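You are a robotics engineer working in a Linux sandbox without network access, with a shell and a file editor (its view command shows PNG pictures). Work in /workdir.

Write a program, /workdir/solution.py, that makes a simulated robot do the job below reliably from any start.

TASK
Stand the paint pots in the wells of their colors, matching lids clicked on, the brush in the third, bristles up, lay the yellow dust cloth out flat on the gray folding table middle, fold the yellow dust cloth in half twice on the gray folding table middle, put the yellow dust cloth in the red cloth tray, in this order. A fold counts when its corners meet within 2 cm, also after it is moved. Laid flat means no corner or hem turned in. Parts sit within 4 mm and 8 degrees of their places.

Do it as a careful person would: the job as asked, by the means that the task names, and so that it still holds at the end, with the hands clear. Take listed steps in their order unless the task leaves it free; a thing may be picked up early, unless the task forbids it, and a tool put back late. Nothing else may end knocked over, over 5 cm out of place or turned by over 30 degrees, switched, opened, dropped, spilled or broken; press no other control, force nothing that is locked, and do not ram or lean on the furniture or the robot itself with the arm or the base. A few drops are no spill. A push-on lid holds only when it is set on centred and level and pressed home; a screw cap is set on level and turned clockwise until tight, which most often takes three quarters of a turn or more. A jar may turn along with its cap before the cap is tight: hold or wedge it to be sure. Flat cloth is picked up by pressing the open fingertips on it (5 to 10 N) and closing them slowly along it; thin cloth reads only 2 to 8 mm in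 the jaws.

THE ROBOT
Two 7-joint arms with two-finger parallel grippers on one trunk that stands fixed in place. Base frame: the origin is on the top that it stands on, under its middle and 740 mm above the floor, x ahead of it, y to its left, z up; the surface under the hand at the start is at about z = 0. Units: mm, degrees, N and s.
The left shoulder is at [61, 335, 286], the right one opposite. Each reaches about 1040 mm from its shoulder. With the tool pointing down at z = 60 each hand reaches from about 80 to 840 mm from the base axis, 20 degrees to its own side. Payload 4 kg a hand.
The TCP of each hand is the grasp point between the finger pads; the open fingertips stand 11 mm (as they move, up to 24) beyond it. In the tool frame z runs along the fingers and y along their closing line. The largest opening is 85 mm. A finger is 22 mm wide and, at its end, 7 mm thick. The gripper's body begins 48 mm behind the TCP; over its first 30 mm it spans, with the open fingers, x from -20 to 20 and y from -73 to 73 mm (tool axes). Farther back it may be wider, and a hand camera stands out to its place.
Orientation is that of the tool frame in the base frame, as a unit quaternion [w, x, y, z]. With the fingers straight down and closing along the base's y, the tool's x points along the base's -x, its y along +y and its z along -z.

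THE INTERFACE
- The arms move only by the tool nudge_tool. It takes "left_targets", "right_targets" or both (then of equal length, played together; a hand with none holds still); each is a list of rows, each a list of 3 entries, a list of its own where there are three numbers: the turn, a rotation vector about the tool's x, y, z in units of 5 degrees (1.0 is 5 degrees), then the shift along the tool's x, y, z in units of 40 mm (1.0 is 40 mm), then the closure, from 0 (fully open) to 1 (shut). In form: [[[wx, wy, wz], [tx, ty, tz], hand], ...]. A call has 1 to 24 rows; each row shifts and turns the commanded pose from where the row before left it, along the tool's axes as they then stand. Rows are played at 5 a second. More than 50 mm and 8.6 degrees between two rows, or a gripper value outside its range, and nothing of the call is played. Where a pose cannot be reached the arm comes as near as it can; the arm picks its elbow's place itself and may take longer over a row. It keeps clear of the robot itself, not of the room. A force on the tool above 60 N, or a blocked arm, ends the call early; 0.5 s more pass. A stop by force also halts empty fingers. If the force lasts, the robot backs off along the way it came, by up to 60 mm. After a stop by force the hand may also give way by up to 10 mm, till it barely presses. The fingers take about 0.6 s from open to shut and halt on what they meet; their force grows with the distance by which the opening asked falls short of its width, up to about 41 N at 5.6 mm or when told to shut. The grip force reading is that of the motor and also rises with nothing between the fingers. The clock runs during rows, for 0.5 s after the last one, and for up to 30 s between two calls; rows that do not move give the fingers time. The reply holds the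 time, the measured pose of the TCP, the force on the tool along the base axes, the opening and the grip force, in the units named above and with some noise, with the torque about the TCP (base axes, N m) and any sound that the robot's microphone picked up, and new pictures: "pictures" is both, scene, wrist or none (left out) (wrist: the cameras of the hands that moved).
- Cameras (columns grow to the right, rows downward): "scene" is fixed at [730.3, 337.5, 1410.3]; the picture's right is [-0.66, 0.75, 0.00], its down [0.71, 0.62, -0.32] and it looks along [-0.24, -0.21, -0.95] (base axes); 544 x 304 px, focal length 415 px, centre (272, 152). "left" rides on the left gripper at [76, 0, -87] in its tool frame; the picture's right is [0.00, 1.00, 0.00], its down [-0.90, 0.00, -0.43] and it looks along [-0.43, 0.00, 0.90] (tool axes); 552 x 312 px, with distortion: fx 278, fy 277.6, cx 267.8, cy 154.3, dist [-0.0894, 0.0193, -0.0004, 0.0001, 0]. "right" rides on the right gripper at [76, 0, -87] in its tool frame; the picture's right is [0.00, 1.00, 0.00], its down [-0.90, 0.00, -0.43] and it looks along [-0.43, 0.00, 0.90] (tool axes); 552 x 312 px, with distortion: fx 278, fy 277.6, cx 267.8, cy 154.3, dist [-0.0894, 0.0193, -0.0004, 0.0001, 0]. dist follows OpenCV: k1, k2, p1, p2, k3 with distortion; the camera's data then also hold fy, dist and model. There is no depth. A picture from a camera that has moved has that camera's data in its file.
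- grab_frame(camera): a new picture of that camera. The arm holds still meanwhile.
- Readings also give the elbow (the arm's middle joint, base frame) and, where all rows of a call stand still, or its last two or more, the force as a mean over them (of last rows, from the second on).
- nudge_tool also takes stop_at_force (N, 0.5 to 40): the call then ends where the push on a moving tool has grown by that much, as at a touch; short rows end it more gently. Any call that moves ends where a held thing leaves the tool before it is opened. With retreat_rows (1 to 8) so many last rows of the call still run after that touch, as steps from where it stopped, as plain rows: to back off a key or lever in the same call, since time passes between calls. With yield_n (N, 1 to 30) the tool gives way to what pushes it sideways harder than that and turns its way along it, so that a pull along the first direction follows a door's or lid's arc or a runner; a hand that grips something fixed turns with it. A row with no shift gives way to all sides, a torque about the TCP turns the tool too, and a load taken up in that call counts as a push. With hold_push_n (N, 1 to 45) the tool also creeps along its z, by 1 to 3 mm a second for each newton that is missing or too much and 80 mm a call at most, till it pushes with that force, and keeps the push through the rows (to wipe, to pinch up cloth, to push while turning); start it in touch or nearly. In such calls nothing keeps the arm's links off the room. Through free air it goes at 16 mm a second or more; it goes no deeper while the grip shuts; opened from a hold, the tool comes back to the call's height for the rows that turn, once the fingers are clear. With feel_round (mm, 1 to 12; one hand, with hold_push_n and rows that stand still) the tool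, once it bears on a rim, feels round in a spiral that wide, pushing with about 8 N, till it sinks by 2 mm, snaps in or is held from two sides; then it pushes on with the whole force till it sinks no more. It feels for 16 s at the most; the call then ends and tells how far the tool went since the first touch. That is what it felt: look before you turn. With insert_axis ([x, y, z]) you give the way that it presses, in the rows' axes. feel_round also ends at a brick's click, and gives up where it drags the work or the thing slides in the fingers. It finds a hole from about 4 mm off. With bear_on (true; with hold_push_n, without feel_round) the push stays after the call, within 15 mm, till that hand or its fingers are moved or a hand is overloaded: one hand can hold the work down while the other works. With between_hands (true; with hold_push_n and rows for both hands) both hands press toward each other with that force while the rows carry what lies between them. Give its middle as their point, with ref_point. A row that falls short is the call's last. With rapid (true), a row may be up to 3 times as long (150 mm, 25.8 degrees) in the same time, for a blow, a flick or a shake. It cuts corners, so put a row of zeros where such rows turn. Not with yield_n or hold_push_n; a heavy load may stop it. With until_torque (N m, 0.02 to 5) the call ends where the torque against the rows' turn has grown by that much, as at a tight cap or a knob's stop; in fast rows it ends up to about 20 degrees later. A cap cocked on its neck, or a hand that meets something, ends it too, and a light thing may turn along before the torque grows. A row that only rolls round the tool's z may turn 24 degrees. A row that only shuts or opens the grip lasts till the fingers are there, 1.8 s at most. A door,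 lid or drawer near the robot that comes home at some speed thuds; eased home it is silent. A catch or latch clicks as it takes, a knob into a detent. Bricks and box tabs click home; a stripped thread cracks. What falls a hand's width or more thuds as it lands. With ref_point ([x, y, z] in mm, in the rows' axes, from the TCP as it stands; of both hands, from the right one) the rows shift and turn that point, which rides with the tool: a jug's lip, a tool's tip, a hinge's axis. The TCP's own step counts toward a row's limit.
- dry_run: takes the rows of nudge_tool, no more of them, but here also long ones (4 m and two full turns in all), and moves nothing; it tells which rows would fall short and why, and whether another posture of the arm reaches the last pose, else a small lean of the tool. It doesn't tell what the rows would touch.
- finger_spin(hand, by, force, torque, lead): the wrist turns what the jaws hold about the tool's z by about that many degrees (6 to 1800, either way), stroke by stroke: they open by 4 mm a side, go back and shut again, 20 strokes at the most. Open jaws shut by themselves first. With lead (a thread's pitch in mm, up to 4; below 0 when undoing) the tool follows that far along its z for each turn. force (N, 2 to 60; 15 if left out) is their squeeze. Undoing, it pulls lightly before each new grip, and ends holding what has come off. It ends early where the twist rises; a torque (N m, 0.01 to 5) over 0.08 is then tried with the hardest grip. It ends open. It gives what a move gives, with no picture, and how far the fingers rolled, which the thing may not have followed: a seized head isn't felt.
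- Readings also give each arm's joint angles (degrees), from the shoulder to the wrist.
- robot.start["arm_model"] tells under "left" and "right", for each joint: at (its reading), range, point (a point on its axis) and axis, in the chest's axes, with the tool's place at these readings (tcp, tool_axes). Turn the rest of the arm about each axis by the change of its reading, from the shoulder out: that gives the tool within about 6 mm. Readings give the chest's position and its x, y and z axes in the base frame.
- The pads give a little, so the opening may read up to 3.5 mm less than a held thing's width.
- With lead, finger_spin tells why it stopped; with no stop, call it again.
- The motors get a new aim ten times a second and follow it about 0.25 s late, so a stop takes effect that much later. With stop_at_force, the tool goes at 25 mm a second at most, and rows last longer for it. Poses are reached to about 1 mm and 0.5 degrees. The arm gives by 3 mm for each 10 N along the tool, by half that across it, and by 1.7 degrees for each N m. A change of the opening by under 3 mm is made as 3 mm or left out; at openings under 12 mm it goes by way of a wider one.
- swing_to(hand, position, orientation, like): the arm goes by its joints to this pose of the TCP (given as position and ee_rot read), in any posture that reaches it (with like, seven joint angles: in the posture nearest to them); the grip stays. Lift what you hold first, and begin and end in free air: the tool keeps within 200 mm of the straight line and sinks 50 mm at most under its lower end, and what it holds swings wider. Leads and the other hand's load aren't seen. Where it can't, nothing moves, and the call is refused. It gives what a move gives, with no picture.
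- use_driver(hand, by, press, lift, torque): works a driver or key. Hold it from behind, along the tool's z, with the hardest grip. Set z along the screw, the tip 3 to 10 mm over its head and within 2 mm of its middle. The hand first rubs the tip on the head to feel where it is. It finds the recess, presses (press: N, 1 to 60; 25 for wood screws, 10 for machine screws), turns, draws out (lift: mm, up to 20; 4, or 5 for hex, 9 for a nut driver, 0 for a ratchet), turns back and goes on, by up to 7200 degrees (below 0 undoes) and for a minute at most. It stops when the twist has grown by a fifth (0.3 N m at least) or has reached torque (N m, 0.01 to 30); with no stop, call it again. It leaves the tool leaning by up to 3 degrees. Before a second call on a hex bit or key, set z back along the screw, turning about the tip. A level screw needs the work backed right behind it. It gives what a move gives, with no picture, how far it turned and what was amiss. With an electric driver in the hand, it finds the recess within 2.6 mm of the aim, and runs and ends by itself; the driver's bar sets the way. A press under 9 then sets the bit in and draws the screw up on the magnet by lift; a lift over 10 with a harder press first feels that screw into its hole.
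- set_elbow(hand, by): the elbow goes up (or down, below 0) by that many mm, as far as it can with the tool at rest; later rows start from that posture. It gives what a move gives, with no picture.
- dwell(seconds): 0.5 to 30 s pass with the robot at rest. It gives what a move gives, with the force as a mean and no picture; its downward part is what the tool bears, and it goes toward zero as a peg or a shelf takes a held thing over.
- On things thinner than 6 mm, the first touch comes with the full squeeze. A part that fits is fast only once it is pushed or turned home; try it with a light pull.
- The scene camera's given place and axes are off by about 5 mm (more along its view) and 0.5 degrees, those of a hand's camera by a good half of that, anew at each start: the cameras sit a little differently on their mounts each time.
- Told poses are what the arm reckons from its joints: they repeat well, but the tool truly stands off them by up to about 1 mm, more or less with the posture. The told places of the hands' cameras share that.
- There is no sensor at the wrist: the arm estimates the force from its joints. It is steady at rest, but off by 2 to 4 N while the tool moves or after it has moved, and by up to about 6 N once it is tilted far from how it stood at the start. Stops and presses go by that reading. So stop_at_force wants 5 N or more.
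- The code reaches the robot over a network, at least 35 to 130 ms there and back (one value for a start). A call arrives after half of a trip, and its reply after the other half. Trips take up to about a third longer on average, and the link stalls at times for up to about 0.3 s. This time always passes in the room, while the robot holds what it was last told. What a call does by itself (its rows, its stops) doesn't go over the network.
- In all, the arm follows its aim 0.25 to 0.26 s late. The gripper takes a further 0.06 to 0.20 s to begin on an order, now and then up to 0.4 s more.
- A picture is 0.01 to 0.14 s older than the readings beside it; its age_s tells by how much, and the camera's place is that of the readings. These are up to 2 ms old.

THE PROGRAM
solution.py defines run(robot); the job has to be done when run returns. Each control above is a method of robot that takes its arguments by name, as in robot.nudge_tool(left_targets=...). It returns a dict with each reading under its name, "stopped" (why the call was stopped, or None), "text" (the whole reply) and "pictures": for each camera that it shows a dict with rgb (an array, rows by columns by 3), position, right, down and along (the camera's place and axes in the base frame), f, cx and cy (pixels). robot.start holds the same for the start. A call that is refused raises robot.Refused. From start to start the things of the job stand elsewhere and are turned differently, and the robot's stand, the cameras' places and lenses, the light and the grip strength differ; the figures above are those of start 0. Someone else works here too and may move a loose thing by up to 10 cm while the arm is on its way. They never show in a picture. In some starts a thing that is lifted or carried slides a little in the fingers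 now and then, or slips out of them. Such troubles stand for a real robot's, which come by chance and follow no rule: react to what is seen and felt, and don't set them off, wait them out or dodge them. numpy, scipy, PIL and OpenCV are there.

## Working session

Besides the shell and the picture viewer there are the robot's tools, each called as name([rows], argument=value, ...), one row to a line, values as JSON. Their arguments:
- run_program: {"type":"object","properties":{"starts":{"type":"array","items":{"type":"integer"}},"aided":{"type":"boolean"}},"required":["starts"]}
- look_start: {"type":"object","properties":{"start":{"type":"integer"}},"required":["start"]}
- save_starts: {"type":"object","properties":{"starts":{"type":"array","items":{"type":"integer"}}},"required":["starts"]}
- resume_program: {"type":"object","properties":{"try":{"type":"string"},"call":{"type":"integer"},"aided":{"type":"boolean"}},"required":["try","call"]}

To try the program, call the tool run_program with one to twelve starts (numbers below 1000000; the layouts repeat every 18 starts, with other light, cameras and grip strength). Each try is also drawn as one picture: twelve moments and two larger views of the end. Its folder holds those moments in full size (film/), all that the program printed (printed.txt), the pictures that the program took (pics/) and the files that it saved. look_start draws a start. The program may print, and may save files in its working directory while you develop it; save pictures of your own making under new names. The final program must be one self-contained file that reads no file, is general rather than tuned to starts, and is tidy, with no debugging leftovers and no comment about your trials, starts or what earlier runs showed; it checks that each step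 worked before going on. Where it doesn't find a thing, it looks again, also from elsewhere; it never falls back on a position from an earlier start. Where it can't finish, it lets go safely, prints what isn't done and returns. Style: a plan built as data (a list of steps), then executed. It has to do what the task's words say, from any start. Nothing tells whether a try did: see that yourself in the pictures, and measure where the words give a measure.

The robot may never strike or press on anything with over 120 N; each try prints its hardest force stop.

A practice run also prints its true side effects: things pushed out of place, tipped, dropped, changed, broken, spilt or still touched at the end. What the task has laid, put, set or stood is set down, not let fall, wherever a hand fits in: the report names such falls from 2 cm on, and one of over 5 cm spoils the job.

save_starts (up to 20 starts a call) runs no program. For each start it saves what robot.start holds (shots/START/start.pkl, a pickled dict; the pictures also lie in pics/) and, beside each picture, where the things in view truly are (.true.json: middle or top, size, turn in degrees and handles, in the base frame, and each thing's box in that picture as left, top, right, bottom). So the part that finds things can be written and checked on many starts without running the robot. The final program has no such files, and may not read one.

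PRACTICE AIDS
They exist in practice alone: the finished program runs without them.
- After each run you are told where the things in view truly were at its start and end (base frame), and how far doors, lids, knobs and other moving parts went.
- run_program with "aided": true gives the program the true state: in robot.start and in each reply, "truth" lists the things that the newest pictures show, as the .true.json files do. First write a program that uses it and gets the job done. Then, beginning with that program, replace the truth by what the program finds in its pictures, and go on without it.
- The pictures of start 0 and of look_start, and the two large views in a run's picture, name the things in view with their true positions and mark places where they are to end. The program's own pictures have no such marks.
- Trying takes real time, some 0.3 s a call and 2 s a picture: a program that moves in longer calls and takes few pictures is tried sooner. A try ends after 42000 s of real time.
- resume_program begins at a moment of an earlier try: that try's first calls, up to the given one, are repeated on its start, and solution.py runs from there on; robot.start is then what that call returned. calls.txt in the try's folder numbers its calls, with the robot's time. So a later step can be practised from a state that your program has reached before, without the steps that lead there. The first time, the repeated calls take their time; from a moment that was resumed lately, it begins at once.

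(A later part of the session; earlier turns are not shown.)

```bash
cd /workdir && cat src/f_sheet.py src/i_main.py
```

```text
# ---------------------------------------------------------------- seeing the cloth

CLOTH = np.array([333.0, 272.0])


def fit_line(points):
    """A point on the line through these points, its direction, and how far they stray from it."""
    dx, dy, x, y = cv2.fitLine(np.float32(points), cv2.DIST_HUBER, 0.7, 0.01, 0.01)[:, 0].astype(float)
    along = np.array([dx, dy]) * np.sign(np.array([dx, dy]) @ (points[-1] - points[0]))
    return np.array([x, y]), along, float(np.std((points - (x, y)) @ across(along)))


def crossing(first, second):
    normal = across(second[1])
    return first[0] + first[1] * ((second[0] - first[0]) @ normal) / (first[1] @ normal + 1e-9)


def is_yellow(colours):
    red, blue = colours[..., 1], colours[..., 2]
    return (blue < -0.52) & (red < 0.6) & (red < -0.45 * blue)


def wings(view, hand):
    """How far a cloth that is pinched across its middle reaches to either side of the jaws: mostly, and at the most."""
    tip, line = tip_of(hand.pose)[:2], unit(axes_of(hand.pose)[:2, 1])
    out, aside, reaches = np.arange(40.0, 190), np.arange(-44.0, 45, 2), []
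    for way in (line, -line):
        places = tip + out[:, None] * way + aside[:, None, None] * across(line)
        colours, seen = view.at(np.dstack([places, np.full(places.shape[:2], 3.0)]))
        cloth = opened(is_yellow(colours) & seen, 1)
        ends = [out[row].max() for row in cloth if row.sum() > 50]
        reaches.append(np.percentile(ends, (50, 92)) if len(ends) > 4 else (math.nan, math.nan))
    return np.array(reaches)


@dataclasses.dataclass(eq=False)
class Corner:
    """A point of the outline that may be one of the cloth's corners."""
    xy: np.ndarray
    sides: tuple                # the headings in which the outline leaves it, anticlockwise and clockwise
    index: int
    trust: float


class Sheet:
    """The cloth as one picture shows it from above: its outline runs anticlockwise, a point to each mm."""

    def __init__(self, view, near, reach=330, z=2.0):
        self.grid, colours, seen = view.plan(z, near, reach, 1.0)
        self.shade = colours[..., 0]
        red, blue = colours[..., 1], colours[..., 2]
        yellow = is_yellow(colours) & seen
        sheen = (blue < -0.27) & (red < -0.5 * blue) & (red > 0) & (self.shade > 0) & seen
        sheen &= closed(yellow, 12) | closed(yellow | opened(sheen & ~yellow, 4), 5)
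        found = blobs(opened(closed(yellow | sheen, 2), 2), 2500)
        if not found:
            raise Trouble("the cloth is not in sight")
        self.mask = ndimage.binary_fill_holes(found[0])
        border = max(cv2.findContours(self.mask.astype(np.uint8), cv2.RETR_EXTERNAL, cv2.CHAIN_APPROX_NONE)[0], key=len)[:, 0]
        self.whole = ndimage.minimum_filter(seen, 9, mode="constant")[border[:, 1], border[:, 0]].mean() > 0.985
        points = ndimage.gaussian_filter1d(self.grid[border[:, 1], border[:, 0]], 1.5, axis=0, mode="wrap")
        points = points[::int(np.sign(cv2.contourArea(np.float32(points), True)))]
        run = np.r_[0, np.cumsum(np.linalg.norm(np.diff(points, axis=0), axis=1))]
        self.outline = np.array([np.interp(np.arange(run[-1]), run, column) for column in points.T]).T
        self.area, self.centre = float(self.mask.sum()), self.grid[self.mask].mean(0)

    def stretch(self, first, last):
        return self.outline.take(np.arange(first, last), 0, mode="wrap")

    def quad(self):
        """The four-sided figure that fits the outline; its first side is a long one."""
        box = rectangle(*box_round(self.outline))[::-1]
        box = np.roll(box, int(apart(box[0], box[1]) < apart(box[1], box[2])), 0)
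        lines = []
        for a, b in zip(box, np.roll(box, -1, 0)):
            along, depth = ((self.outline - a) @ np.c_[unit(b - a), across(unit(b - a))]).T
            mine = (depth < 45) & (along > 14) & (along < apart(a, b) - 14)
            lines.append(fit_line(self.outline[mine][np.argsort(along[mine])]) if mine.sum() > 20 else (a, unit(b - a)))
        return np.array([crossing(lines[i - 1], lines[i]) for i in range(4)])

    def flaws(self, size):
        """How far the outline is from a rectangle of this size, in mm: in length, in width, along its sides, at its corners."""
        quad = self.quad()
        lengths = np.linalg.norm(np.roll(quad, -1, 0) - quad, axis=1)
        sides = np.array([block(a, b, 0, 0) for a, b in zip(quad, np.roll(quad, 1, 0))])
        reach, off = np.linalg.norm(self.outline[:, None] - quad, axis=2), plan_gap(self.outline, sides).min(1)
        return np.r_[abs(lengths.reshape(2, 2) - size).max(0), off[reach.min(1) > 30].max(), max(reach.min(0).max() - 2, off.max())]

    def fits(self, size, *limits):
        return bool(np.all(self.flaws(size) < limits))

    @property
    def folded(self):
        """Whether it is small and square like a cloth that is folded."""
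        return self.area < 0.6 * np.prod(CLOTH) and self.area > 0.88 * np.prod(box_round(self.outline)[2:])

    def roughness(self, region):
        """The steepest changes of shade within a region, in per cent for each mm."""
        slopes = np.hypot(*np.gradient(cv2.GaussianBlur(self.shade, (0, 0), 1.8)))
        return 100 * float(np.percentile(slopes[region], 97)) if region.any() else math.inf

    def inside(self, margin):
        return cv2.distanceTransform(self.mask.astype(np.uint8), cv2.DIST_L2, 3) > margin

    def corners(self):
        """The outline's points that look most like a corner lying flat: sharp, square, straight-sided and smooth."""
        before, after = (np.roll(self.outline, step, 0) - self.outline for step in (14, -14))
        angles = np.degrees(np.arctan2(after[:, 0] * before[:, 1] - after[:, 1] * before[:, 0], (after * before).sum(1))) % 360
        inside, corners = self.inside(4), []
        for i in np.flatnonzero((angles == ndimage.minimum_filter1d(angles, 41, mode="wrap")) & (angles < 135)):
            first, second = fit_line(self.stretch(i - 30, i - 4)), fit_line(self.stretch(i + 5, i + 31))
            angle = 180 - wrap(bearing(second[1]) - bearing(first[1]))
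            blunt = min(apart(crossing(first, second), self.outline[i]), 8.0)
            inward = bearing(second[1] - first[1])
            rough = self.roughness(inside & (np.linalg.norm(self.grid - self.outline[i], axis=2) < 42))
            doubt = ((angle - 90) / 22) ** 2 + (max(0.0, blunt - 2) / 2.5) ** 2 + ((first[2] + second[2]) / 1.2) ** 2 \
                + min(3.0, (rough / 2.5) ** 2)
            corners.append(Corner(self.outline[i] - heading(inward) * min(blunt, 2.5),
                                  (bearing(second[1]), bearing(-first[1])), i, math.exp(-doubt / 2)))
        return sorted(corners, key=lambda corner: -corner.trust)

    def hem_end(self, index, trust, last):
        """A plain point of the outline, to stand in for the first or the last corner of a hem."""
        along = bearing(fit_line(self.stretch(index - 15, index + 16))[1]) + 90 * last
        return Corner(self.outline[index % len(self.outline)], (along, along + 90), index, trust)

    def hems(self):
        """Stretches of the outline that may each be one hem: how likely that is, its two ends, and its true length."""
        corners, round_it, hems = self.corners()[:6], len(self.outline), []
        pairs = list(itertools.permutations(corners, 2))
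        for corner, (length, trust) in itertools.product(corners[:3], ((220, 0.04), (190, 0.02), (160, 0.008))):
            pairs += [(corner, self.hem_end(corner.index + length, trust, True)),
                      (self.hem_end(corner.index - length, trust, False), corner)]
        before, after = (np.roll(self.outline, step, 0) for step in (40, -40))
        chords = (after - before) / np.linalg.norm(after - before, axis=1, keepdims=True)
        dents = ((self.outline - before) * chords[:, ::-1] * [-1, 1]).sum(1)
        for a, b in pairs:
            gap, length = apart(a.xy, b.xy), (b.index - a.index) % round_it
            if gap < 110 or length > 420:
                continue
            side = CLOTH[int(length < 305)]
            dent = max(0.0, dents.take(np.arange(a.index + 25, a.index + length - 25), mode="wrap").max() - 3)
            between = max([0.0] + [corner.trust for corner in corners if 20 < (corner.index - a.index) % round_it < length - 20])
            worth = math.sqrt(max(a.trust, 0.005) * max(b.trust, 0.005)) * min(1.0, length / 200) ** 2 \
                + 0.3 * math.exp(-((gap - side) / 16) ** 2) * (length < gap * 1.04 and a in corners and b in corners)
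            worth *= (1.0 if side == CLOTH[1] else 0.6 * math.exp(-(max(0, length - 345) / 30) ** 2)) \
                / (1 + (dent / 9) ** 2) / (1 + (between / 0.25) ** 2)
            hems.append((worth, a, b, side if min(a.trust, b.trust) > 0.1 and length > 160 else min(side, length)))
        return hems


# ---------------------------------------------------------------- the job

@dataclasses.dataclass
class Step:
    """A step of the job. Where it fails, the job goes on from the step that is named, or else from the next one."""
    words: str
    action: object
    back_to: str = None
    vital: bool = False


def make_plan(scene):
    parts, cloth = PartHandler(scene), ClothWork(scene)
    flat = "lay the cloth out flat"
    return [Step("find the things", scene.survey, "find the things", vital=True),
            *[Step(words, functools.partial(parts.fit_in, name)) for words, name in (
                ("stand the cream pot in its well", "cream pot"), ("stand the green pot in its well", "green pot"),
                ("click the cream lid on", "cream lid"), ("click the green lid on", "green lid"),
                ("stand the brush in the third well", "brush"))],
            Step(flat, cloth.lay_flat, flat, vital=True),
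            Step("fold the cloth in half", cloth.fold_once, flat, vital=True),
            Step("press the crease", cloth.press_crease, flat, vital=True),
            Step("fold the cloth in half again", cloth.fold_again, flat, vital=True),
            Step("put the cloth in the tray", cloth.stow, flat, vital=True)]


def clear_away(body):
    """Lowers whatever the hands still hold, lets go and takes them up out of the way."""
    for hand in body.hands:
        with contextlib.suppress(Trouble, body.robot.Refused):
            if hand.aim[6] < 5 and hand.opening > 0.8:
                body.play(Path(hand).up(min(-1, 20 - tip_of(hand.aim)[2]), speed=25), stop_at_force=8)
            if hand.aim[6] < 40 or tip_of(hand.aim)[2] < SAFE_HEIGHT:
                body.play(Path(hand).grip(max(44, hand.aim[6]), 3).up(max(1, SAFE_HEIGHT - tip_of(hand.aim)[2])))


def execute(plan, body, repeats=7):
    """Goes through the plan; gives the steps that are not done."""
    index, undone = 0, []
    while index < len(plan):
        step = plan[index]
        try:
            step.action()
        except (Trouble, body.robot.Refused) as trouble:
            print(f"{step.words}: {trouble}")
            clear_away(body)
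            if step.back_to and repeats:
                index, repeats = [other.words for other in plan].index(step.back_to), repeats - 1
                continue
            if step.vital:
                return undone + plan[index:]
            undone.append(step)
        index += 1
    return undone


def run(robot):
    body = Body(robot)
    undone = execute(make_plan(Scene(body)), body)
    clear_away(body)
    print("not done: " + "; ".join(step.words for step in undone) if undone else "all done")
```

```bash
cd /workdir && cat src/b_plan.py
```

```text
# ---------------------------------------------------------------- rehearsing a motion

FORBIDDEN = 100.0               # the cost from which a way is not gone
SAFE_HEIGHT = 130.0             # fingertips this high pass over all that stands on the table
SWING_HEIGHT = 180.0            # and from this height they do so in a swing, which may sink

# Balls that cover the hand, in the tool's axes: x, y when shut, y gained for each mm of opening, z, radius.
FINGER_BALLS = np.array([(x, s * y, s * 0.5, z, r) for s in (-1, 1) for x, y, z, r in (
    (-6, 3, -5, 5), (6, 3, -5, 5), (-5, 5, -18, 7), (5, 5, -18, 7), (0, 9, -32, 11), (0, 16, -48, 15))])
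PALM_BALLS = np.array([(0, -41, -0.14, -68, 22), (0, 41, 0.14, -68, 22), (0, 0, 0, -75, 28), (0, 0, 0, -115, 44),
                       (0, 0, 0, -160, 46), (0, 0, 0, -210, 46), (0, 0, 0, -260, 48), (0, 0, 0, -310, 54),
                       (78, 0, 0, -97, 33), (45, 0, 0, -120, 30)])
HAND_BALLS = np.vstack([FINGER_BALLS, PALM_BALLS])
COLUMN_HEIGHTS = np.arange(30.0, 300, 50)
BALL_RADII = np.r_[HAND_BALLS[:, 4], [48.0] * 4, [54.0] * 6, [52.0] * len(COLUMN_HEIGHTS)]
OUTER = slice(0, len(HAND_BALLS))
COARSE = np.r_[4, 10, len(FINGER_BALLS):len(BALL_RADII)]
COARSE_RADII = BALL_RADII[COARSE] + np.r_[18, 18, [0] * (len(COARSE) - 2)]
DRIFT_RADII = COARSE_RADII + 16 * (COARSE >= len(HAND_BALLS))       # an elbow's place is less sure than a hand's
# The robot's own middle: its foot, the plate on it, the mast and the head.
TRUNK_BALLS = np.array([(0, 0, 15, 54), (45, 0, 98, 36), (0, 0, 98, 40), (-50, 0, 98, 40), (-100, 0, 98, 45)]
                       + [(-0.27 * z, 0, 100 + z, 32) for z in range(40, 800, 45)] + [(-220, 0, 950, 130)], float)


def hand_balls(poses):
    opening = poses[..., 6, None]
    z = HAND_BALLS[:, 3] + (np.arange(len(HAND_BALLS)) < len(FINGER_BALLS)) * tip_reach(opening)
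    local = np.stack([HAND_BALLS[:, 0] + 0 * z, HAND_BALLS[:, 1] + HAND_BALLS[:, 2] * opening, z], -1)
    return poses[..., None, :3] + local @ np.swapaxes(axes_of(poses), -1, -2)


def arm_balls(model, poses, points):
    shoulder, elbow, wrist = (points[..., i, None, :] for i in (1, 3, 5))
    column = np.c_[np.tile(model.foot[:2], (len(COLUMN_HEIGHTS), 1)), COLUMN_HEIGHTS]
    return np.concatenate([hand_balls(poses),
                           wrist + (elbow - wrist) * np.linspace(0.2, 0.8, 4)[:, None],
                           elbow + (shoulder - elbow) * np.linspace(0, 0.85, 6)[:, None],
                           np.broadcast_to(column, poses.shape[:-1] + column.shape)], -2)


def subdivided(rows, parts):
    """Rows along the second axis, with each step between them cut into so many parts."""
    steps = [rows[:, :-1] + np.diff(rows, axis=1) * i / parts for i in range(1, parts + 1)]
    return np.concatenate([rows[:, :1], np.stack(steps, 2).reshape(len(rows), -1, *rows.shape[2:])], 1)


def gap_between(a, a_radii, b, b_radii):
    """The least gap between two sets of balls, over all leading axes."""
    square = (a ** 2).sum(-1)[..., :, None] + (b ** 2).sum(-1)[..., None, :] - 2 * a @ np.swapaxes(b, -1, -2)
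    return (np.sqrt(np.maximum(square, 0)) - a_radii[:, None] - b_radii).min((-1, -2))


def block(a, b, radius, height):
    """Something that stands on the table: a line in the plane, a radius round it, and its height."""
    return np.array([a[0], a[1], b[0], b[1], radius, height], float)


def table_top(left_edge):
    return block((-1e4, left_edge - 1e5), (1e4, left_edge - 1e5), 1e5, 0)


def plan_gap(xy, blocks):
    """How far each point lies from each block's outline, seen from above."""
    start, line = blocks[:, :2], blocks[:, 2:4] - blocks[:, :2]
    offset = np.asarray(xy)[..., None, :2] - start
    along = np.clip((offset * line).sum(-1) / np.maximum((line ** 2).sum(-1), 1e-9), 0, 1)
    return np.linalg.norm(offset - along[..., None] * line, axis=-1) - blocks[:, 4]


def block_gap(balls, radii, blocks):
    if not len(blocks):
        return np.full(balls.shape[:-2], 1e3)
    blocks = np.array(blocks)
    side, above = plan_gap(balls, blocks), balls[..., 2, None] - blocks[:, 5]
    gap = np.hypot(np.maximum(side, 0), np.maximum(above, 0)) + np.minimum(np.maximum(side, above), 0)
    return (gap - radii[:, None]).min((-1, -2))


def squeeze(margin, hard, easy):
    """A cost that is nothing with an easy margin, 1 at the hard limit and forbidding beyond it."""
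    short = np.maximum(easy - margin, 0) / (easy - hard)
    return np.where(margin < hard, FORBIDDEN * short, short ** 2)


def tightest(margins, hard, easy, leaving=False):
    """The cost of the least margin along the second axis. A way may leave a place that is too tight."""
    return squeeze(margins.min(1) + leaving * np.maximum(hard + 3 - margins[:, 0], 0), hard, easy)


LEANS = np.array([[(x, y) for y in range(-40, 41, 8)] for x in range(-32, 33, 8)], float)


def lean_strains(hand, tips, leans):
    """How hard it comes to the arm to have its fingertips at each place with each of that place's leans."""
    angle = np.radians(np.linalg.norm(leans, axis=-1, keepdims=True))
    back = np.concatenate([-np.radians(leans) * np.sinc(angle / np.pi), np.cos(angle)], -1)
    arm = tips[:, None, None] + back * (WRIST_TO_TCP + 24) - hand.model.shoulder
    span, aside = np.linalg.norm(arm, axis=-1), np.linalg.norm(arm[..., :2], axis=-1)
    trunk = gap_between(tips[:, None, None, None] + back[..., None, :] * np.array([[110.0], [220.0], [330.0]]),
                        np.full(3, 52.0), TRUNK_BALLS[:9, :3], TRUNK_BALLS[:9, 3])
    return sum((np.maximum(short, 0) / scale) ** 2 for short, scale in (
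        (280 - span, 14), (span - 695, 14), (190 - aside, 40), (35 - trunk, 12), (angle[..., 0] - 0.72, 0.03)))


def easy_leans(tips, wishes):
    """For each hand and place of its fingertips, a lean near the wished one that keeps the arm at ease.

    Hands that are near each other splay apart, and lean alike along the line between them."""
    first, last = (tips[hand][:, :2] for hand in (list(tips)[0], list(tips)[-1]))
    span = np.linalg.norm(last - first, axis=1)[:, None, None, None]
    line = np.where(span > 1, (last - first)[:, None, None] / np.maximum(span, 1), [1.0, 0.0])
    grid = LEANS[..., :1] * line + LEANS[..., 1:] * line[..., ::-1] * [-1, 1]
    costs, splays = {}, {}
    for hand, side in zip(tips, (1, -1)):
        splays[hand] = line * side * np.clip((160 - span) / 6, 0, 12) * (span > 1)
        costs[hand] = lean_strains(hand, tips[hand], grid + splays[hand]) \
            + ((grid - wishes[:, None, None]) ** 2).sum(-1) / 15 ** 2
    shared = sum(cost.min(2, keepdims=True) for cost in costs.values())
    leans = {}
    for hand, cost in costs.items():
        cost = np.where(span[..., 0] < 200, cost - cost.min(2, keepdims=True) + shared, cost)
        weight = np.exp(-4 * (cost - cost.min((1, 2), keepdims=True)))[..., None]
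        leans[hand] = (weight * grid).sum((1, 2)) / weight.sum((1, 2)) + splays[hand][:, 0, 0]
    return leans


class Rehearsal:
    """Ways that one hand might go, each a list of key poses, tried on the arm's model."""

    def __init__(self, hand, ways, blocks, steps=3, from_here=False):
        self.ways = np.array(ways)
        model, poses = hand.model, subdivided(self.ways, steps)
        q = np.tile(hand.joints, (len(ways), 1)) if from_here else model.upright(poses[:, 0])
        joints, points, misses = [], [], []
        for i in range(poses.shape[1]):
            q, at, miss = model.follow(q, poses[:, i], 6)
            joints.append(q), points.append(at), misses.append(miss)
        joints, points = np.degrees(np.stack(joints, 1)), np.stack(points, 1)
        self.swivel = swivel(points)
        balls = arm_balls(model, *[subdivided(rows, 4 if from_here else 1) for rows in (poses, points)])
        self.balls, hand_only = balls[:, :, COARSE], (balls[:, :, OUTER], BALL_RADII[OUTER])
        self.trunk_gap = gap_between(self.balls, DRIFT_RADII, TRUNK_BALLS[:, :3], TRUNK_BALLS[:, 3])
        own, palm = len(BALL_RADII) - len(COLUMN_HEIGHTS) - 1, len(FINGER_BALLS)
        cost = functools.partial(tightest, leaving=from_here)
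        self.parts = {
            "reach": squeeze(-np.max(misses, 0), -6.0, -2.0),
            "joints": cost(np.minimum(joints - model.limits[:, 0], model.limits[:, 1] - joints),
                           np.array([8, 8, 8, 2.5, 8, 3, 7]), np.array([40, 30, 60, 14, 50, 15, 35])).sum(1),
            "posture": (np.minimum(joints[:, int(from_here):, 1].min(1), 0) / 16) ** 2 + (self.swivel.max(1) / 40) ** 2,
            "trunk": cost(self.trunk_gap, 8, 35),
            "column": cost(gap_between(*hand_only, balls[:, :, own:], BALL_RADII[own:]), 15, 45),
            "things": 3 * cost(block_gap(*hand_only, blocks[1:]), 1.5, 14),
            "table": cost(block_gap(balls[:, :, palm:own], BALL_RADII[palm:own], blocks[:1]), 6, 20)}
        self.cost = sum(self.parts.values())

    def clear_of(self, balls):
        return tightest(gap_between(self.balls, COARSE_RADII, balls, COARSE_RADII), 10, 45)


class Body:
    """The robot's controls."""

    def __init__(self, robot):
        self.robot = robot
        self.left, self.right = self.hands = [Hand(side, robot.start) for side in ("left", "right")]
        self.reply = robot.start
        self.heard, self.row_reached = "", 0
        self.table = table_top(1e4)
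        self.things = lambda: []

    def blocks(self):
        """The table's top and then all that stands on it."""
        return [self.table] + self.things()

    def other(self, hand):
        return self.right if hand is self.left else self.left

    def take(self, reply):
        self.reply = reply
        self.heard += reply["text"]
        for hand in self.hands:
            hand.read(reply)
        return reply["stopped"]

    @staticmethod
    def row(a, b):
        axes = axes_of(a)
        spin = Rotation.from_matrix(axes.T @ axes_of(b)).as_rotvec(degrees=True) / 5
        return [spin.tolist(), (axes.T @ (b[:3] - a[:3]) / 40).tolist(), float(np.clip(1 - b[6] / FULL_OPEN, 0, 1))]

    def rows_at_ease(self, path, first):
        """How many rows of a path, from this one on, can be played before an elbow has drifted far, or near the trunk."""
        count = 24
        for hand in path.hands:
            rows = np.array(path.rows[hand][first:first + 25])
            if len(rows) > 2 and rows_between(rows.min(0), rows.max(0)) > 1.2:
                trial = Rehearsal(hand, [rows[::2]], [self.table], 1, True)
                astray = (trial.swivel[0] > 50) | (trial.swivel[0] > 14) & (trial.trunk_gap[0, ::4] < 18)
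                count = min([count, *2 * np.flatnonzero(astray) - 2])
        return count

    def play(self, path, **options):
        """Plays a path; tells why it stopped early, or None."""
        first, count = 0, len(path.rows[path.hands[0]]) - 1
        while first < count:
            length = 24 if options else self.rows_at_ease(path, first)
            if length < 3:
                self.raise_elbows(path.hands, 9)
                length = max(3, self.rows_at_ease(path, first))
            rows = {hand: path.rows[hand][first:first + length + 1] for hand in path.hands}
            targets = {hand.side + "_targets": [self.row(a, b) for a, b in zip(poses, poses[1:])]
                       for hand, poses in rows.items()}
            stopped = self.take(self.robot.nudge_tool(**targets, **options))
            for hand, poses in rows.items():
                hand.aim = poses[-1]
                if stopped or "hold_push_n" in options or rows_between(hand.aim, hand.pose, 1.6, 1.0) > 1:
                    down = axes_of(hand.pose)[:, 2]
                    load = -float(hand.force @ down)
                    hand.aim = moved(hand.pose, opening=hand.aim[6])
                    hand.aim[:3] += down * GIVE * (load if load > 4 and not stopped else 0)
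            if stopped:
                row = re.search(r"row (\d+)", stopped)
                self.row_reached = min(count, first + (int(row.group(1)) if row else length))
                return stopped
            first += length
        return None

    def play_out(self, path):
        """Plays a path to its end, also where the cloth leaves a hand on the way; tells whether it did leave."""
        stopped, left = self.play(path), False
        while stopped:
            if "left the tool" not in stopped:
                raise Trouble(f"the way is barred: {stopped}")
            rest = [path.rows[hand][self.row_reached:] for hand in path.hands]
            path, left = Path(*path.hands).through(rest, 130), True
            stopped = self.play(path)
        return left

    def rate(self, ways):
        """The cost of each way. Both hands go the ways of the same number together; a hand with none rests."""
        trials = [Rehearsal(hand, ways.get(hand, [[self.rest_pose(hand)]]), self.blocks()) for hand in self.hands]
        return trials[0].cost + trials[1].cost + 2 * trials[0].clear_of(trials[1].balls)

    def polish(self, ways, stiffness, rounds=5, count=36):
        """Searches at random for leans that make these ways easier; the fingertips keep their places.

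        For each key, the stiffness is the cost of ten degrees; the first key keeps its lean. Gives the cost and the ways."""
        random = np.random.default_rng(0)
        tips = {hand: np.array([np.r_[tip_of(p), p[3:]] for p in way]) for hand, way in ways.items()}
        places = np.linspace(0, 4, len(stiffness))[:, None]
        blend = np.maximum(0, 1 - abs(places - np.arange(1, 5)))
        blend[1:, 0] = np.maximum(blend[1:, 0], places[1:, 0] < 1)
        best, spread = np.zeros((len(ways), 4, 2)), 9.0
        for _ in range(rounds):
            shape = (count,) + best.shape
            draws = best + spread * (random.normal(size=shape) * 0.6 + random.normal(size=(count, 1, 4, 2)) * 0.7) \
                * (random.random((count, 1, 4, 1)) < 0.7)
            draws[0] = best
            offsets = np.zeros((count, len(ways), len(stiffness), 7))
            offsets[..., 4:6] = blend @ draws
            tried = {hand: by_tips(keys + offsets[:, i]) for i, (hand, keys) in enumerate(tips.items())}
            costs = self.rate(tried) + ((offsets / 10) ** 2).sum((1, 3)) @ stiffness
            i = np.argmin(costs)
            best, spread = draws[i], spread * (0.9 if costs[i] > FORBIDDEN else 0.6)
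        return float(costs[i]), {hand: keys[i] for hand, keys in tried.items()}

    def swing(self, hand, goal):
        """Goes by the joints to this pose, with the elbow up; tells what hindered it, or None."""
        if tip_of(hand.aim)[2] < SWING_HEIGHT - 10:
            self.play(Path(hand).up(SWING_HEIGHT - tip_of(hand.aim)[2]))
        x, y, z, w = Rotation.from_matrix(axes_of(goal)).as_quat()
        like = np.degrees(hand.model.upright(goal[None])[0])
        try:
            stopped = self.take(self.robot.swing_to(hand=hand.side, position=goal[:3].tolist(),
                                                    orientation=[w, x, y, z], like=like.tolist()))
        except self.robot.Refused as refusal:
            return str(refusal)
        hand.aim = moved(hand.pose, opening=hand.aim[6])
        return stopped

    def rest_pose(self, hand):
        return pose((410, 450) if hand is self.left else (420, -350), 260, 5, opening=hand.aim[6])

    def routes(self, hand, goal):
        """Ways of five keys from where the hand is to the goal: at once, early or late, over the top or by the side."""
        start, rest = hand.aim, self.rest_pose(hand)
        quarters = [start + (goal - start) * i / 4 for i in range(5)]
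        bow = np.outer([0, 0.8, 1, 0.8, 0], np.eye(7)[2] * 90)
        out = np.outer([0, 0.8, 1, 0.8, 0], np.r_[heading(hand.outward(quarters[2])) * 110, np.zeros(5)])
        rest[3] = quarters[2][3]
        ways = np.array([quarters, quarters + bow, quarters + out, quarters + out + bow,
                         [start, quarters[2], goal, goal, goal], [start, start, start, quarters[2], goal],
                         [start, rest, rest, rest, goal], [start, rest, goal, goal, goal]])
        lengths = [sum(rows_between(a, b) for a, b in zip(way, way[1:])) for way in ways]
        return ways, np.array(lengths) / 25 + [0, 0.1, 0.1, 0.2, 0.3, 0.3, 0.3, 0.3]

    def best_route(self, goals):
        """The best routes of the left and the right hand to their goals, and their cost."""
        routes = [self.routes(hand, goals[hand]) for hand in self.hands]
        trials = [Rehearsal(hand, ways, self.blocks(), from_here=True) for hand, (ways, _) in zip(self.hands, routes)]
        left, right = (trial.cost + extra for trial, (_, extra) in zip(trials, routes))
        gaps = gap_between(trials[0].balls[:, :, None], COARSE_RADII, trials[1].balls.swapaxes(0, 1), COARSE_RADII)
        total = left[:, None] + right + 2 * tightest(gaps, 8, 45, True)
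        i, j = np.unravel_index(np.argmin(total), total.shape)
        return (routes[0][0][i], routes[1][0][j]), float(total[i, j])

    def route(self, goals):
        """The best routes to the goals, and their cost; a hand with no goal gives way if it must."""
        ways, cost = self.best_route({hand: goals.get(hand, hand.aim) for hand in self.hands})
        if len(goals) == 1 and cost > 2:
            aside = self.best_route({hand: goals.get(hand, self.rest_pose(hand)) for hand in self.hands})
            ways, cost = min((ways, cost), (aside[0], aside[1] + 0.5), key=lambda choice: choice[1])
        return ways, cost

    def go(self, ways):
        moving = {hand: way for hand, way in zip(self.hands, ways) if np.ptp(way, axis=0).max() > 1e-6}
        return self.play(Path(*moving).through(moving.values())) if moving else None

    def draw_near(self, goals):
        """Goes a part of the way and sets the elbows right there, since they drift on long ways; tells whether it could."""
        for shares in ((1, 0.7), (0.7, 1), (0.7, 0.7), (1, 0), (0, 1), (0.4, 0.4)):
            ways, cost = self.best_route({hand: hand.aim + (goals.get(hand, hand.aim) - hand.aim) * share
                                          for hand, share in zip(self.hands, shares)})
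            if cost < 8:
                stopped = self.go(ways)
                self.raise_elbows(self.hands, 9)
                return not stopped
        return False

    def travel(self, goals):
        """Takes the hands through free air to these poses."""
        low = [hand for hand in goals if tip_of(hand.aim)[2] < SAFE_HEIGHT - 25
               and np.linalg.norm((hand.aim - goals[hand])[:3]) > 45]
        if low:
            self.play(Path(*low).to(*[moved(hand.aim, dz=SAFE_HEIGHT - tip_of(hand.aim)[2]) for hand in low]))
        self.raise_elbows(goals, 28)
        ways, cost = self.route(goals)
        if cost >= FORBIDDEN and self.draw_near(goals):
            ways, cost = self.route(goals)
        stopped = self.go(ways) if cost < FORBIDDEN else self.swing_round(goals)
        if not stopped and not self.arrived(goals):
            stopped = self.swing_round(goals) or (None if self.arrived(goals) else "an arm fell short")
        if stopped:
            raise Trouble(f"the way is barred: {stopped}")

    def raise_elbows(self, hands, drift):
        """Brings back up the elbows that have swung sideways by more than so many degrees."""
        for hand in hands:
            if hand.swivel > drift:
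                with contextlib.suppress(self.robot.Refused):
                    self.take(self.robot.set_elbow(hand=hand.side, by=150))

    def arrived(self, goals):
        """Whether the hands are at their goals, with the arms at ease."""
        self.raise_elbows(goals, 13)
        return all(rows_between(hand.pose, goal, 12, 5) < 1 and hand.swivel < 40 for hand, goal in goals.items())

    def swing_round(self, goals):
        """Reaches the goals by the joints and by way of the rest poses, where no straight route serves."""
        for hand in sorted(self.hands, key=lambda hand: -hand.sign * hand.aim[1]):
            if rows_between(hand.aim, self.rest_pose(hand)) > 0.5 or hand.swivel > 25:
                self.swing(hand, self.rest_pose(hand))
        ways, cost = self.best_route({hand: goals.get(hand, hand.aim) for hand in self.hands})
        if cost < FORBIDDEN:
            return self.go(ways)
        for hand, goal in goals.items():
            stopped = self.swing(hand, moved(goal, dz=max(0.0, SWING_HEIGHT - tip_of(goal)[2])))
            if stopped:
                return stopped
        return self.play(Path(*goals).to(*goals.values()))
```

```bash
cd /workdir && cat src/dev.py src/x13.py src/dev2.py; cat build.sh; cat /tmp/ed.py /tmp/hook.py; cat ev2.sh; wc src/*.py
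```

```text
# ---------------------------------------------------------------- DEV
import pickle, time, os, sys, traceback
np.set_printoptions(precision=1, suppress=True, linewidth=200)
_play, _swing = Body.play, Body.swing
START = int(os.getcwd().split('start')[-1].split('_')[0]) if 'start' in os.getcwd().split('/')[-1] else -1
def log(*a):
    with open('log.txt', 'a') as f: _print(*a, file=f)
_print = print
def print(*a):
    log('PRINT', *a); _print(*a)
def _state(self, h, want):
    log('    ', h.side[0], ' '.join(f'{v:.1f}' for v in h.pose), '| err', ' '.join(f'{v:.1f}' for v in (h.pose - want)[:4]), '| F', ' '.join(f'{v:.1f}' for v in h.force), '| T', ' '.join(f'{v:.2f}' for v in np.array(self.reply[h.side + '_ft_torque']) @ axes_of(h.pose)), '| q', *np.degrees(h.joints).round().astype(int))
def _text(self):
    extra = [l for l in self.reply['text'].split('\n') if not l.startswith(('left', 'right', 'chest', 'clock', 'stopped', 'stops so'))]
    if extra: log('     TEXT', extra)
def _who(n=2):
    f, names = sys._getframe(n), []
    while f and len(names) < 3: names.append(f.f_code.co_name); f = f.f_back
    return '<'.join(names)
def _logged(self, path, **o):
    t = time.time(); want = dict(zip(path.hands, path.ends()))
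    r = _play(self, path, **o)
    log(f"[{self.reply['clock']:.1f}] {_who()} rows {len(path.rows[path.hands[0]])-1} real {time.time()-t:.0f} {o or ''} {(r or '')[:110]}")
    for h in path.hands: _state(self, h, want[h])
    _text(self)
    return r
def _swung(self, hand, goal):
    t = time.time(); r = _swing(self, hand, goal)
    log(f"[{self.reply['clock']:.1f}] SWING real {time.time()-t:.0f} {r or ''}"); _state(self, hand, goal); _text(self)
    return r
_arrived = Body.arrived
def _elbowed(self, goals):
    q = {h: h.joints.copy() for h in goals}; t = self.reply['clock']; r = _arrived(self, goals)
    if t != self.reply['clock'] or not r: log(f"[{self.reply['clock']:.1f}] ELBOW", '' if r else 'ASTRAY', *[f'{h.side} {np.degrees(q[h]).round()} -> {np.degrees(h.joints).round()}' for h in goals])
    return r
Body.play, Body.swing, Body.arrived = _logged, _swung, _elbowed
SHOTS = []
class Spy:
    """keeps every picture with the truth beside it"""
    def __init__(self, robot): self.r = robot; self.scene = None; self.tag = ''
    def __getattr__(self, n): return getattr(self.r, n)
    def grab_frame(self, camera):
        r = self.r.grab_frame(camera=camera); T = {t['name']: t for t in r.get('truth', [])}; sc = self.scene
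        sh = dict(n=len(SHOTS), tag=self.tag or _who(3), camera=camera, pic=r['pictures'][camera], truth=T, opening={h.side: h.opening for h in sc.body.hands}, poses={h.side: h.pose.copy() for h in sc.body.hands},
                  mount=sc.mount.copy(), gray=sc.gray, pose=sc.hand.pose.copy(), clock=sc.body.reply['clock'])
        SHOTS.append(dict(truth=T, tag=sh['tag'])); self.tag = ''
        with open('shots.pk', 'ab') as f: pickle.dump(sh, f)
        c = T.get('yellow dust cloth')
        log('SHOT', sh['n'], sh['tag'], *(('CLOTH', np.array(c['own_corners']).astype(int).tolist(), 'open', c['lies_open'], 'top', c['top_z']) if c else ()))
        return r
def spied(robot):
    spy = Spy(robot); init = Scene.__init__
    def __init__(self, body): init(self, body); spy.scene = self
    Scene.__init__ = __init__
    return spy
def last(name):
    return next((s['truth'][name] for s in SHOTS[::-1] if name in s['truth']), None)
LIST = [55, 56, 68, 71, 72, 73, 74, 75, 76, 79, 80, 88]
CAP = 800
def vary(V):
    pass
class Cap(BaseException): pass
_run, _take = run, Body.take
def _capped(self, reply):
    r = _take(self, reply)
    if reply['clock'] > CAP: raise Cap()
    return r
Body.take = _capped
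LAY = {}
def cloth_line(tag):
    c = SHOTS[-1]['truth'].get('yellow dust cloth')
    if not c: return f'{tag} no truth'
    C = np.array(c['own_corners']); d = lambda i, j: int(round(np.linalg.norm(C[i] - C[j])))
    D = {f'{i}{j}': d(i, j) for i, j in ((0, 3), (1, 2), (0, 1), (2, 3), (0, 2), (1, 3))}
    if max(D.values()) < 90:
        ds = f'SPREAD {max(D.values())}'
        if len(LAY.get('order', ())) == 4:
            R = C[LAY['order']]; C = R; ds += f" T{LAY['top']}"
            if 'frame' in LAY: X = ((R[:, :2] - R[1, :2]) @ LAY['frame']).round().astype(int); ds += f' OB,IT,OT-IB {X[[0, 2, 3]].tolist()}'.replace(', ', ',')
    else: ds = ' '.join(f'{k}:{v}' for k, v in D.items() if (v < 70 or min(D.values()) >= 70) and (c['lies_open'] < .8 or k not in ('02', '13')))
    return f"{tag} n{len(SHOTS) - 1} open {c['lies_open']} top {c['top_z']:.0f} z {str(C[:, 2].astype(int).tolist()).replace(' ', '')} {ds}"
def watch(cls, name, shoot=None, show=None, before=None):
    f = getattr(cls, name)
    def g(self, *a, **k):
        if before: before(self, *a)
        r = f(self, *a, **k)
        cams = shoot(self, *a) if shoot else ()
        for cam in cams:
            self.body.robot.tag = name; self.body.robot.grab_frame(camera=cam)
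        log('EV', round(self.body.reply['clock']), name, show(self, r, *a) if show else '', cloth_line('|') if cams or name == 'see' else '')
        return r
    setattr(cls, name, g)
def _sheet(self, s, *a):
    size = CLOTH if s.area > 60000 or a[0] > 400 else HALF if s.area > 34000 else QUARTER; l = s.flaws(size).round().astype(int); q = s.quad(); L = np.linalg.norm(np.roll(q, -1, 0) - q, axis=1).round().astype(int).tolist()
    return f"{'' if s.whole else 'PART '}{L} w{l[2]} c{l[3]}".replace(', ', ',')
def _at(grips):
    c = last('yellow dust cloth'); C = np.array(c['own_corners'])[:, :2] if c else np.zeros((4, 2))
    return ' '.join(f'{np.argmin(d)}@{d.min():.0f}' for g in grips for d in [np.linalg.norm(C - g.xy, axis=1)])
def _before(self, fl, force, *more):
    h = fl.hold; c = last('yellow dust cloth'); LAY['at'] = _at(h.grips) if isinstance(h, Lay) else ''
    if not isinstance(h, Lay) and c:
        C = np.array(c['own_corners'])[:, :2]; k = fl.part(0)[0]; u = heading(fl.course - (k[5, 3] - k[0, 3])); back = [i for i in range(4) if (C[i] - C.mean(0)) @ u < 0]
        if force < 12: LAY['top'] = back
        else:
            top = LAY['top']; LAY['order'] = [i for t, b in ((1, 0), (0, 0), (0, 1), (1, 1)) for i in range(4) if (i in top) == t and (i in back) == b]
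            u = heading(fl.course); toward = unit(tip_of(fl.part(0)[1][-1])[:2] - tip_of(k[-1])[:2]); LAY['frame'] = np.c_[u, toward]
_both = lambda s, fl, *a: [h.side for h in fl.keys]
_open = lambda s, r, fl, *a: str([h.opening for h in fl.keys])
watch(ClothWork, 'see', show=_sheet)
watch(ClothHandler, 'pinch', lambda s, fl, f: _both(s, fl) if isinstance(fl.hold, Lay) else (), before=_before, show=lambda s, r, fl, f: f'{"" if isinstance(fl.hold, Lay) else "F1 " if f < 12 else "F2 "}{r} {"".join(h.side[0] for h in fl.keys)} o{fl.hold.grips[0].opening:.0f} {LAY["at"]} span {fl.hold.span:.0f} cost {fl.cost:.0f} at {fl.shape.mean(0).round().astype(int)} c{fl.course:.0f}')
watch(ClothWork, 'wings', show=lambda s, r, fl: str(r.round().tolist()).replace('.0', '').replace(' ', '') + cloth_line(' |'))
watch(ClothHandler, 'glide', lambda s, fl: _both(s, fl)[:1], show=_open)
watch(ClothHandler, 'put_back')
watch(ClothWork, 'press_side')
watch(ClothWork, 'smooth_corners')
watch(ClothHandler, 'drag', before=lambda *a: LAY.pop('frame', 0))
_out = Body.play_out
def _outed(self, path):
    r = _out(self, path); who = _who(2)
    if who.startswith('stow'):
        for h in path.hands: self.robot.tag = 'in ' + who.split('<')[0]; self.robot.grab_frame(camera=h.side)
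        log('EV', who.split('<')[0], [h.opening for h in path.hands], 'LEFT' if r else '', cloth_line('|'))
    elif r: log('EV left the tool', who)
    return r
Body.play_out = _outed
def run(robot):
    vary(LIST.index(START) if START in LIST else 0)
    try: _run(spied(robot))
    except Cap: log('EV CAP'); _print('CAP')
    except Exception: log('CRASH', traceback.format_exc()); _print('CRASH')
#!/bin/bash
# usage: build.sh [extra files...]
cd /workdir; cat src/[a-z]_*.py "$@" > solution.py; python3 -c "import ast;ast.parse(open('solution.py').read())"
def sub(p,old,new):
    s=open(p).read(); assert s.count(old)==1,(p,s.count(old),old[:70]); open(p,'w').write(s.replace(old,new))
def cut(p,a,b,new):
    s=open(p).read(); assert s.count(a)==1,(p,s.count(a),a); i=s.index(a); j=s.index(b,i) if b else len(s); open(p,'w').write(s[:i]+new+s[j:])
def log(*a): pass
#!/bin/bash
run=$1; shift
./ev.sh $run "$@" | grep -vE "^[0-9]+ (glide|pat|put_back) *(\[[0-9., ]*\] \| .* 03:[0-9]{3}.*)?$" | sed -E 's/ open [0-9.]+ top/ t/; s/ cost / $/; s/ span / s/; s/ worst / w/' | awk '/ pinch /{sub(/ \|.*/,"")} {print}'
   263   1377  11079 src/a_core.py
   372   2549  20568 src/b_plan.py
   183   1294   9938 src/c_sight.py
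   280   1818  14303 src/d_things.py
    58    386   3422 src/dev.py
    69    594   4412 src/dev2.py
   376   2237  20315 src/e_parts.py
   151   1090   8860 src/f_sheet.py
   384   2693  22464 src/g_cloth.py
   304   2016  17502 src/h_work.py
    63    293   2669 src/i_main.py
    94    856   5470 src/x1.py
   126   1407   9622 src/x10.py
    83    984   6908 src/x11.py
     9     46    284 src/x12.py
     4     20     88 src/x13.py
    77    782   4942 src/x2.py
   127   1353   8628 src/x3.py
    85    994   6276 src/x4.py
   135   1524   9681 src/x5.py
   183   2281  15050 src/x6.py
    17    144   1208 src/x7.py
     5     33    186 src/x8.py
   127   1464  11045 src/x9.py
  3575  28235 214920 total
```

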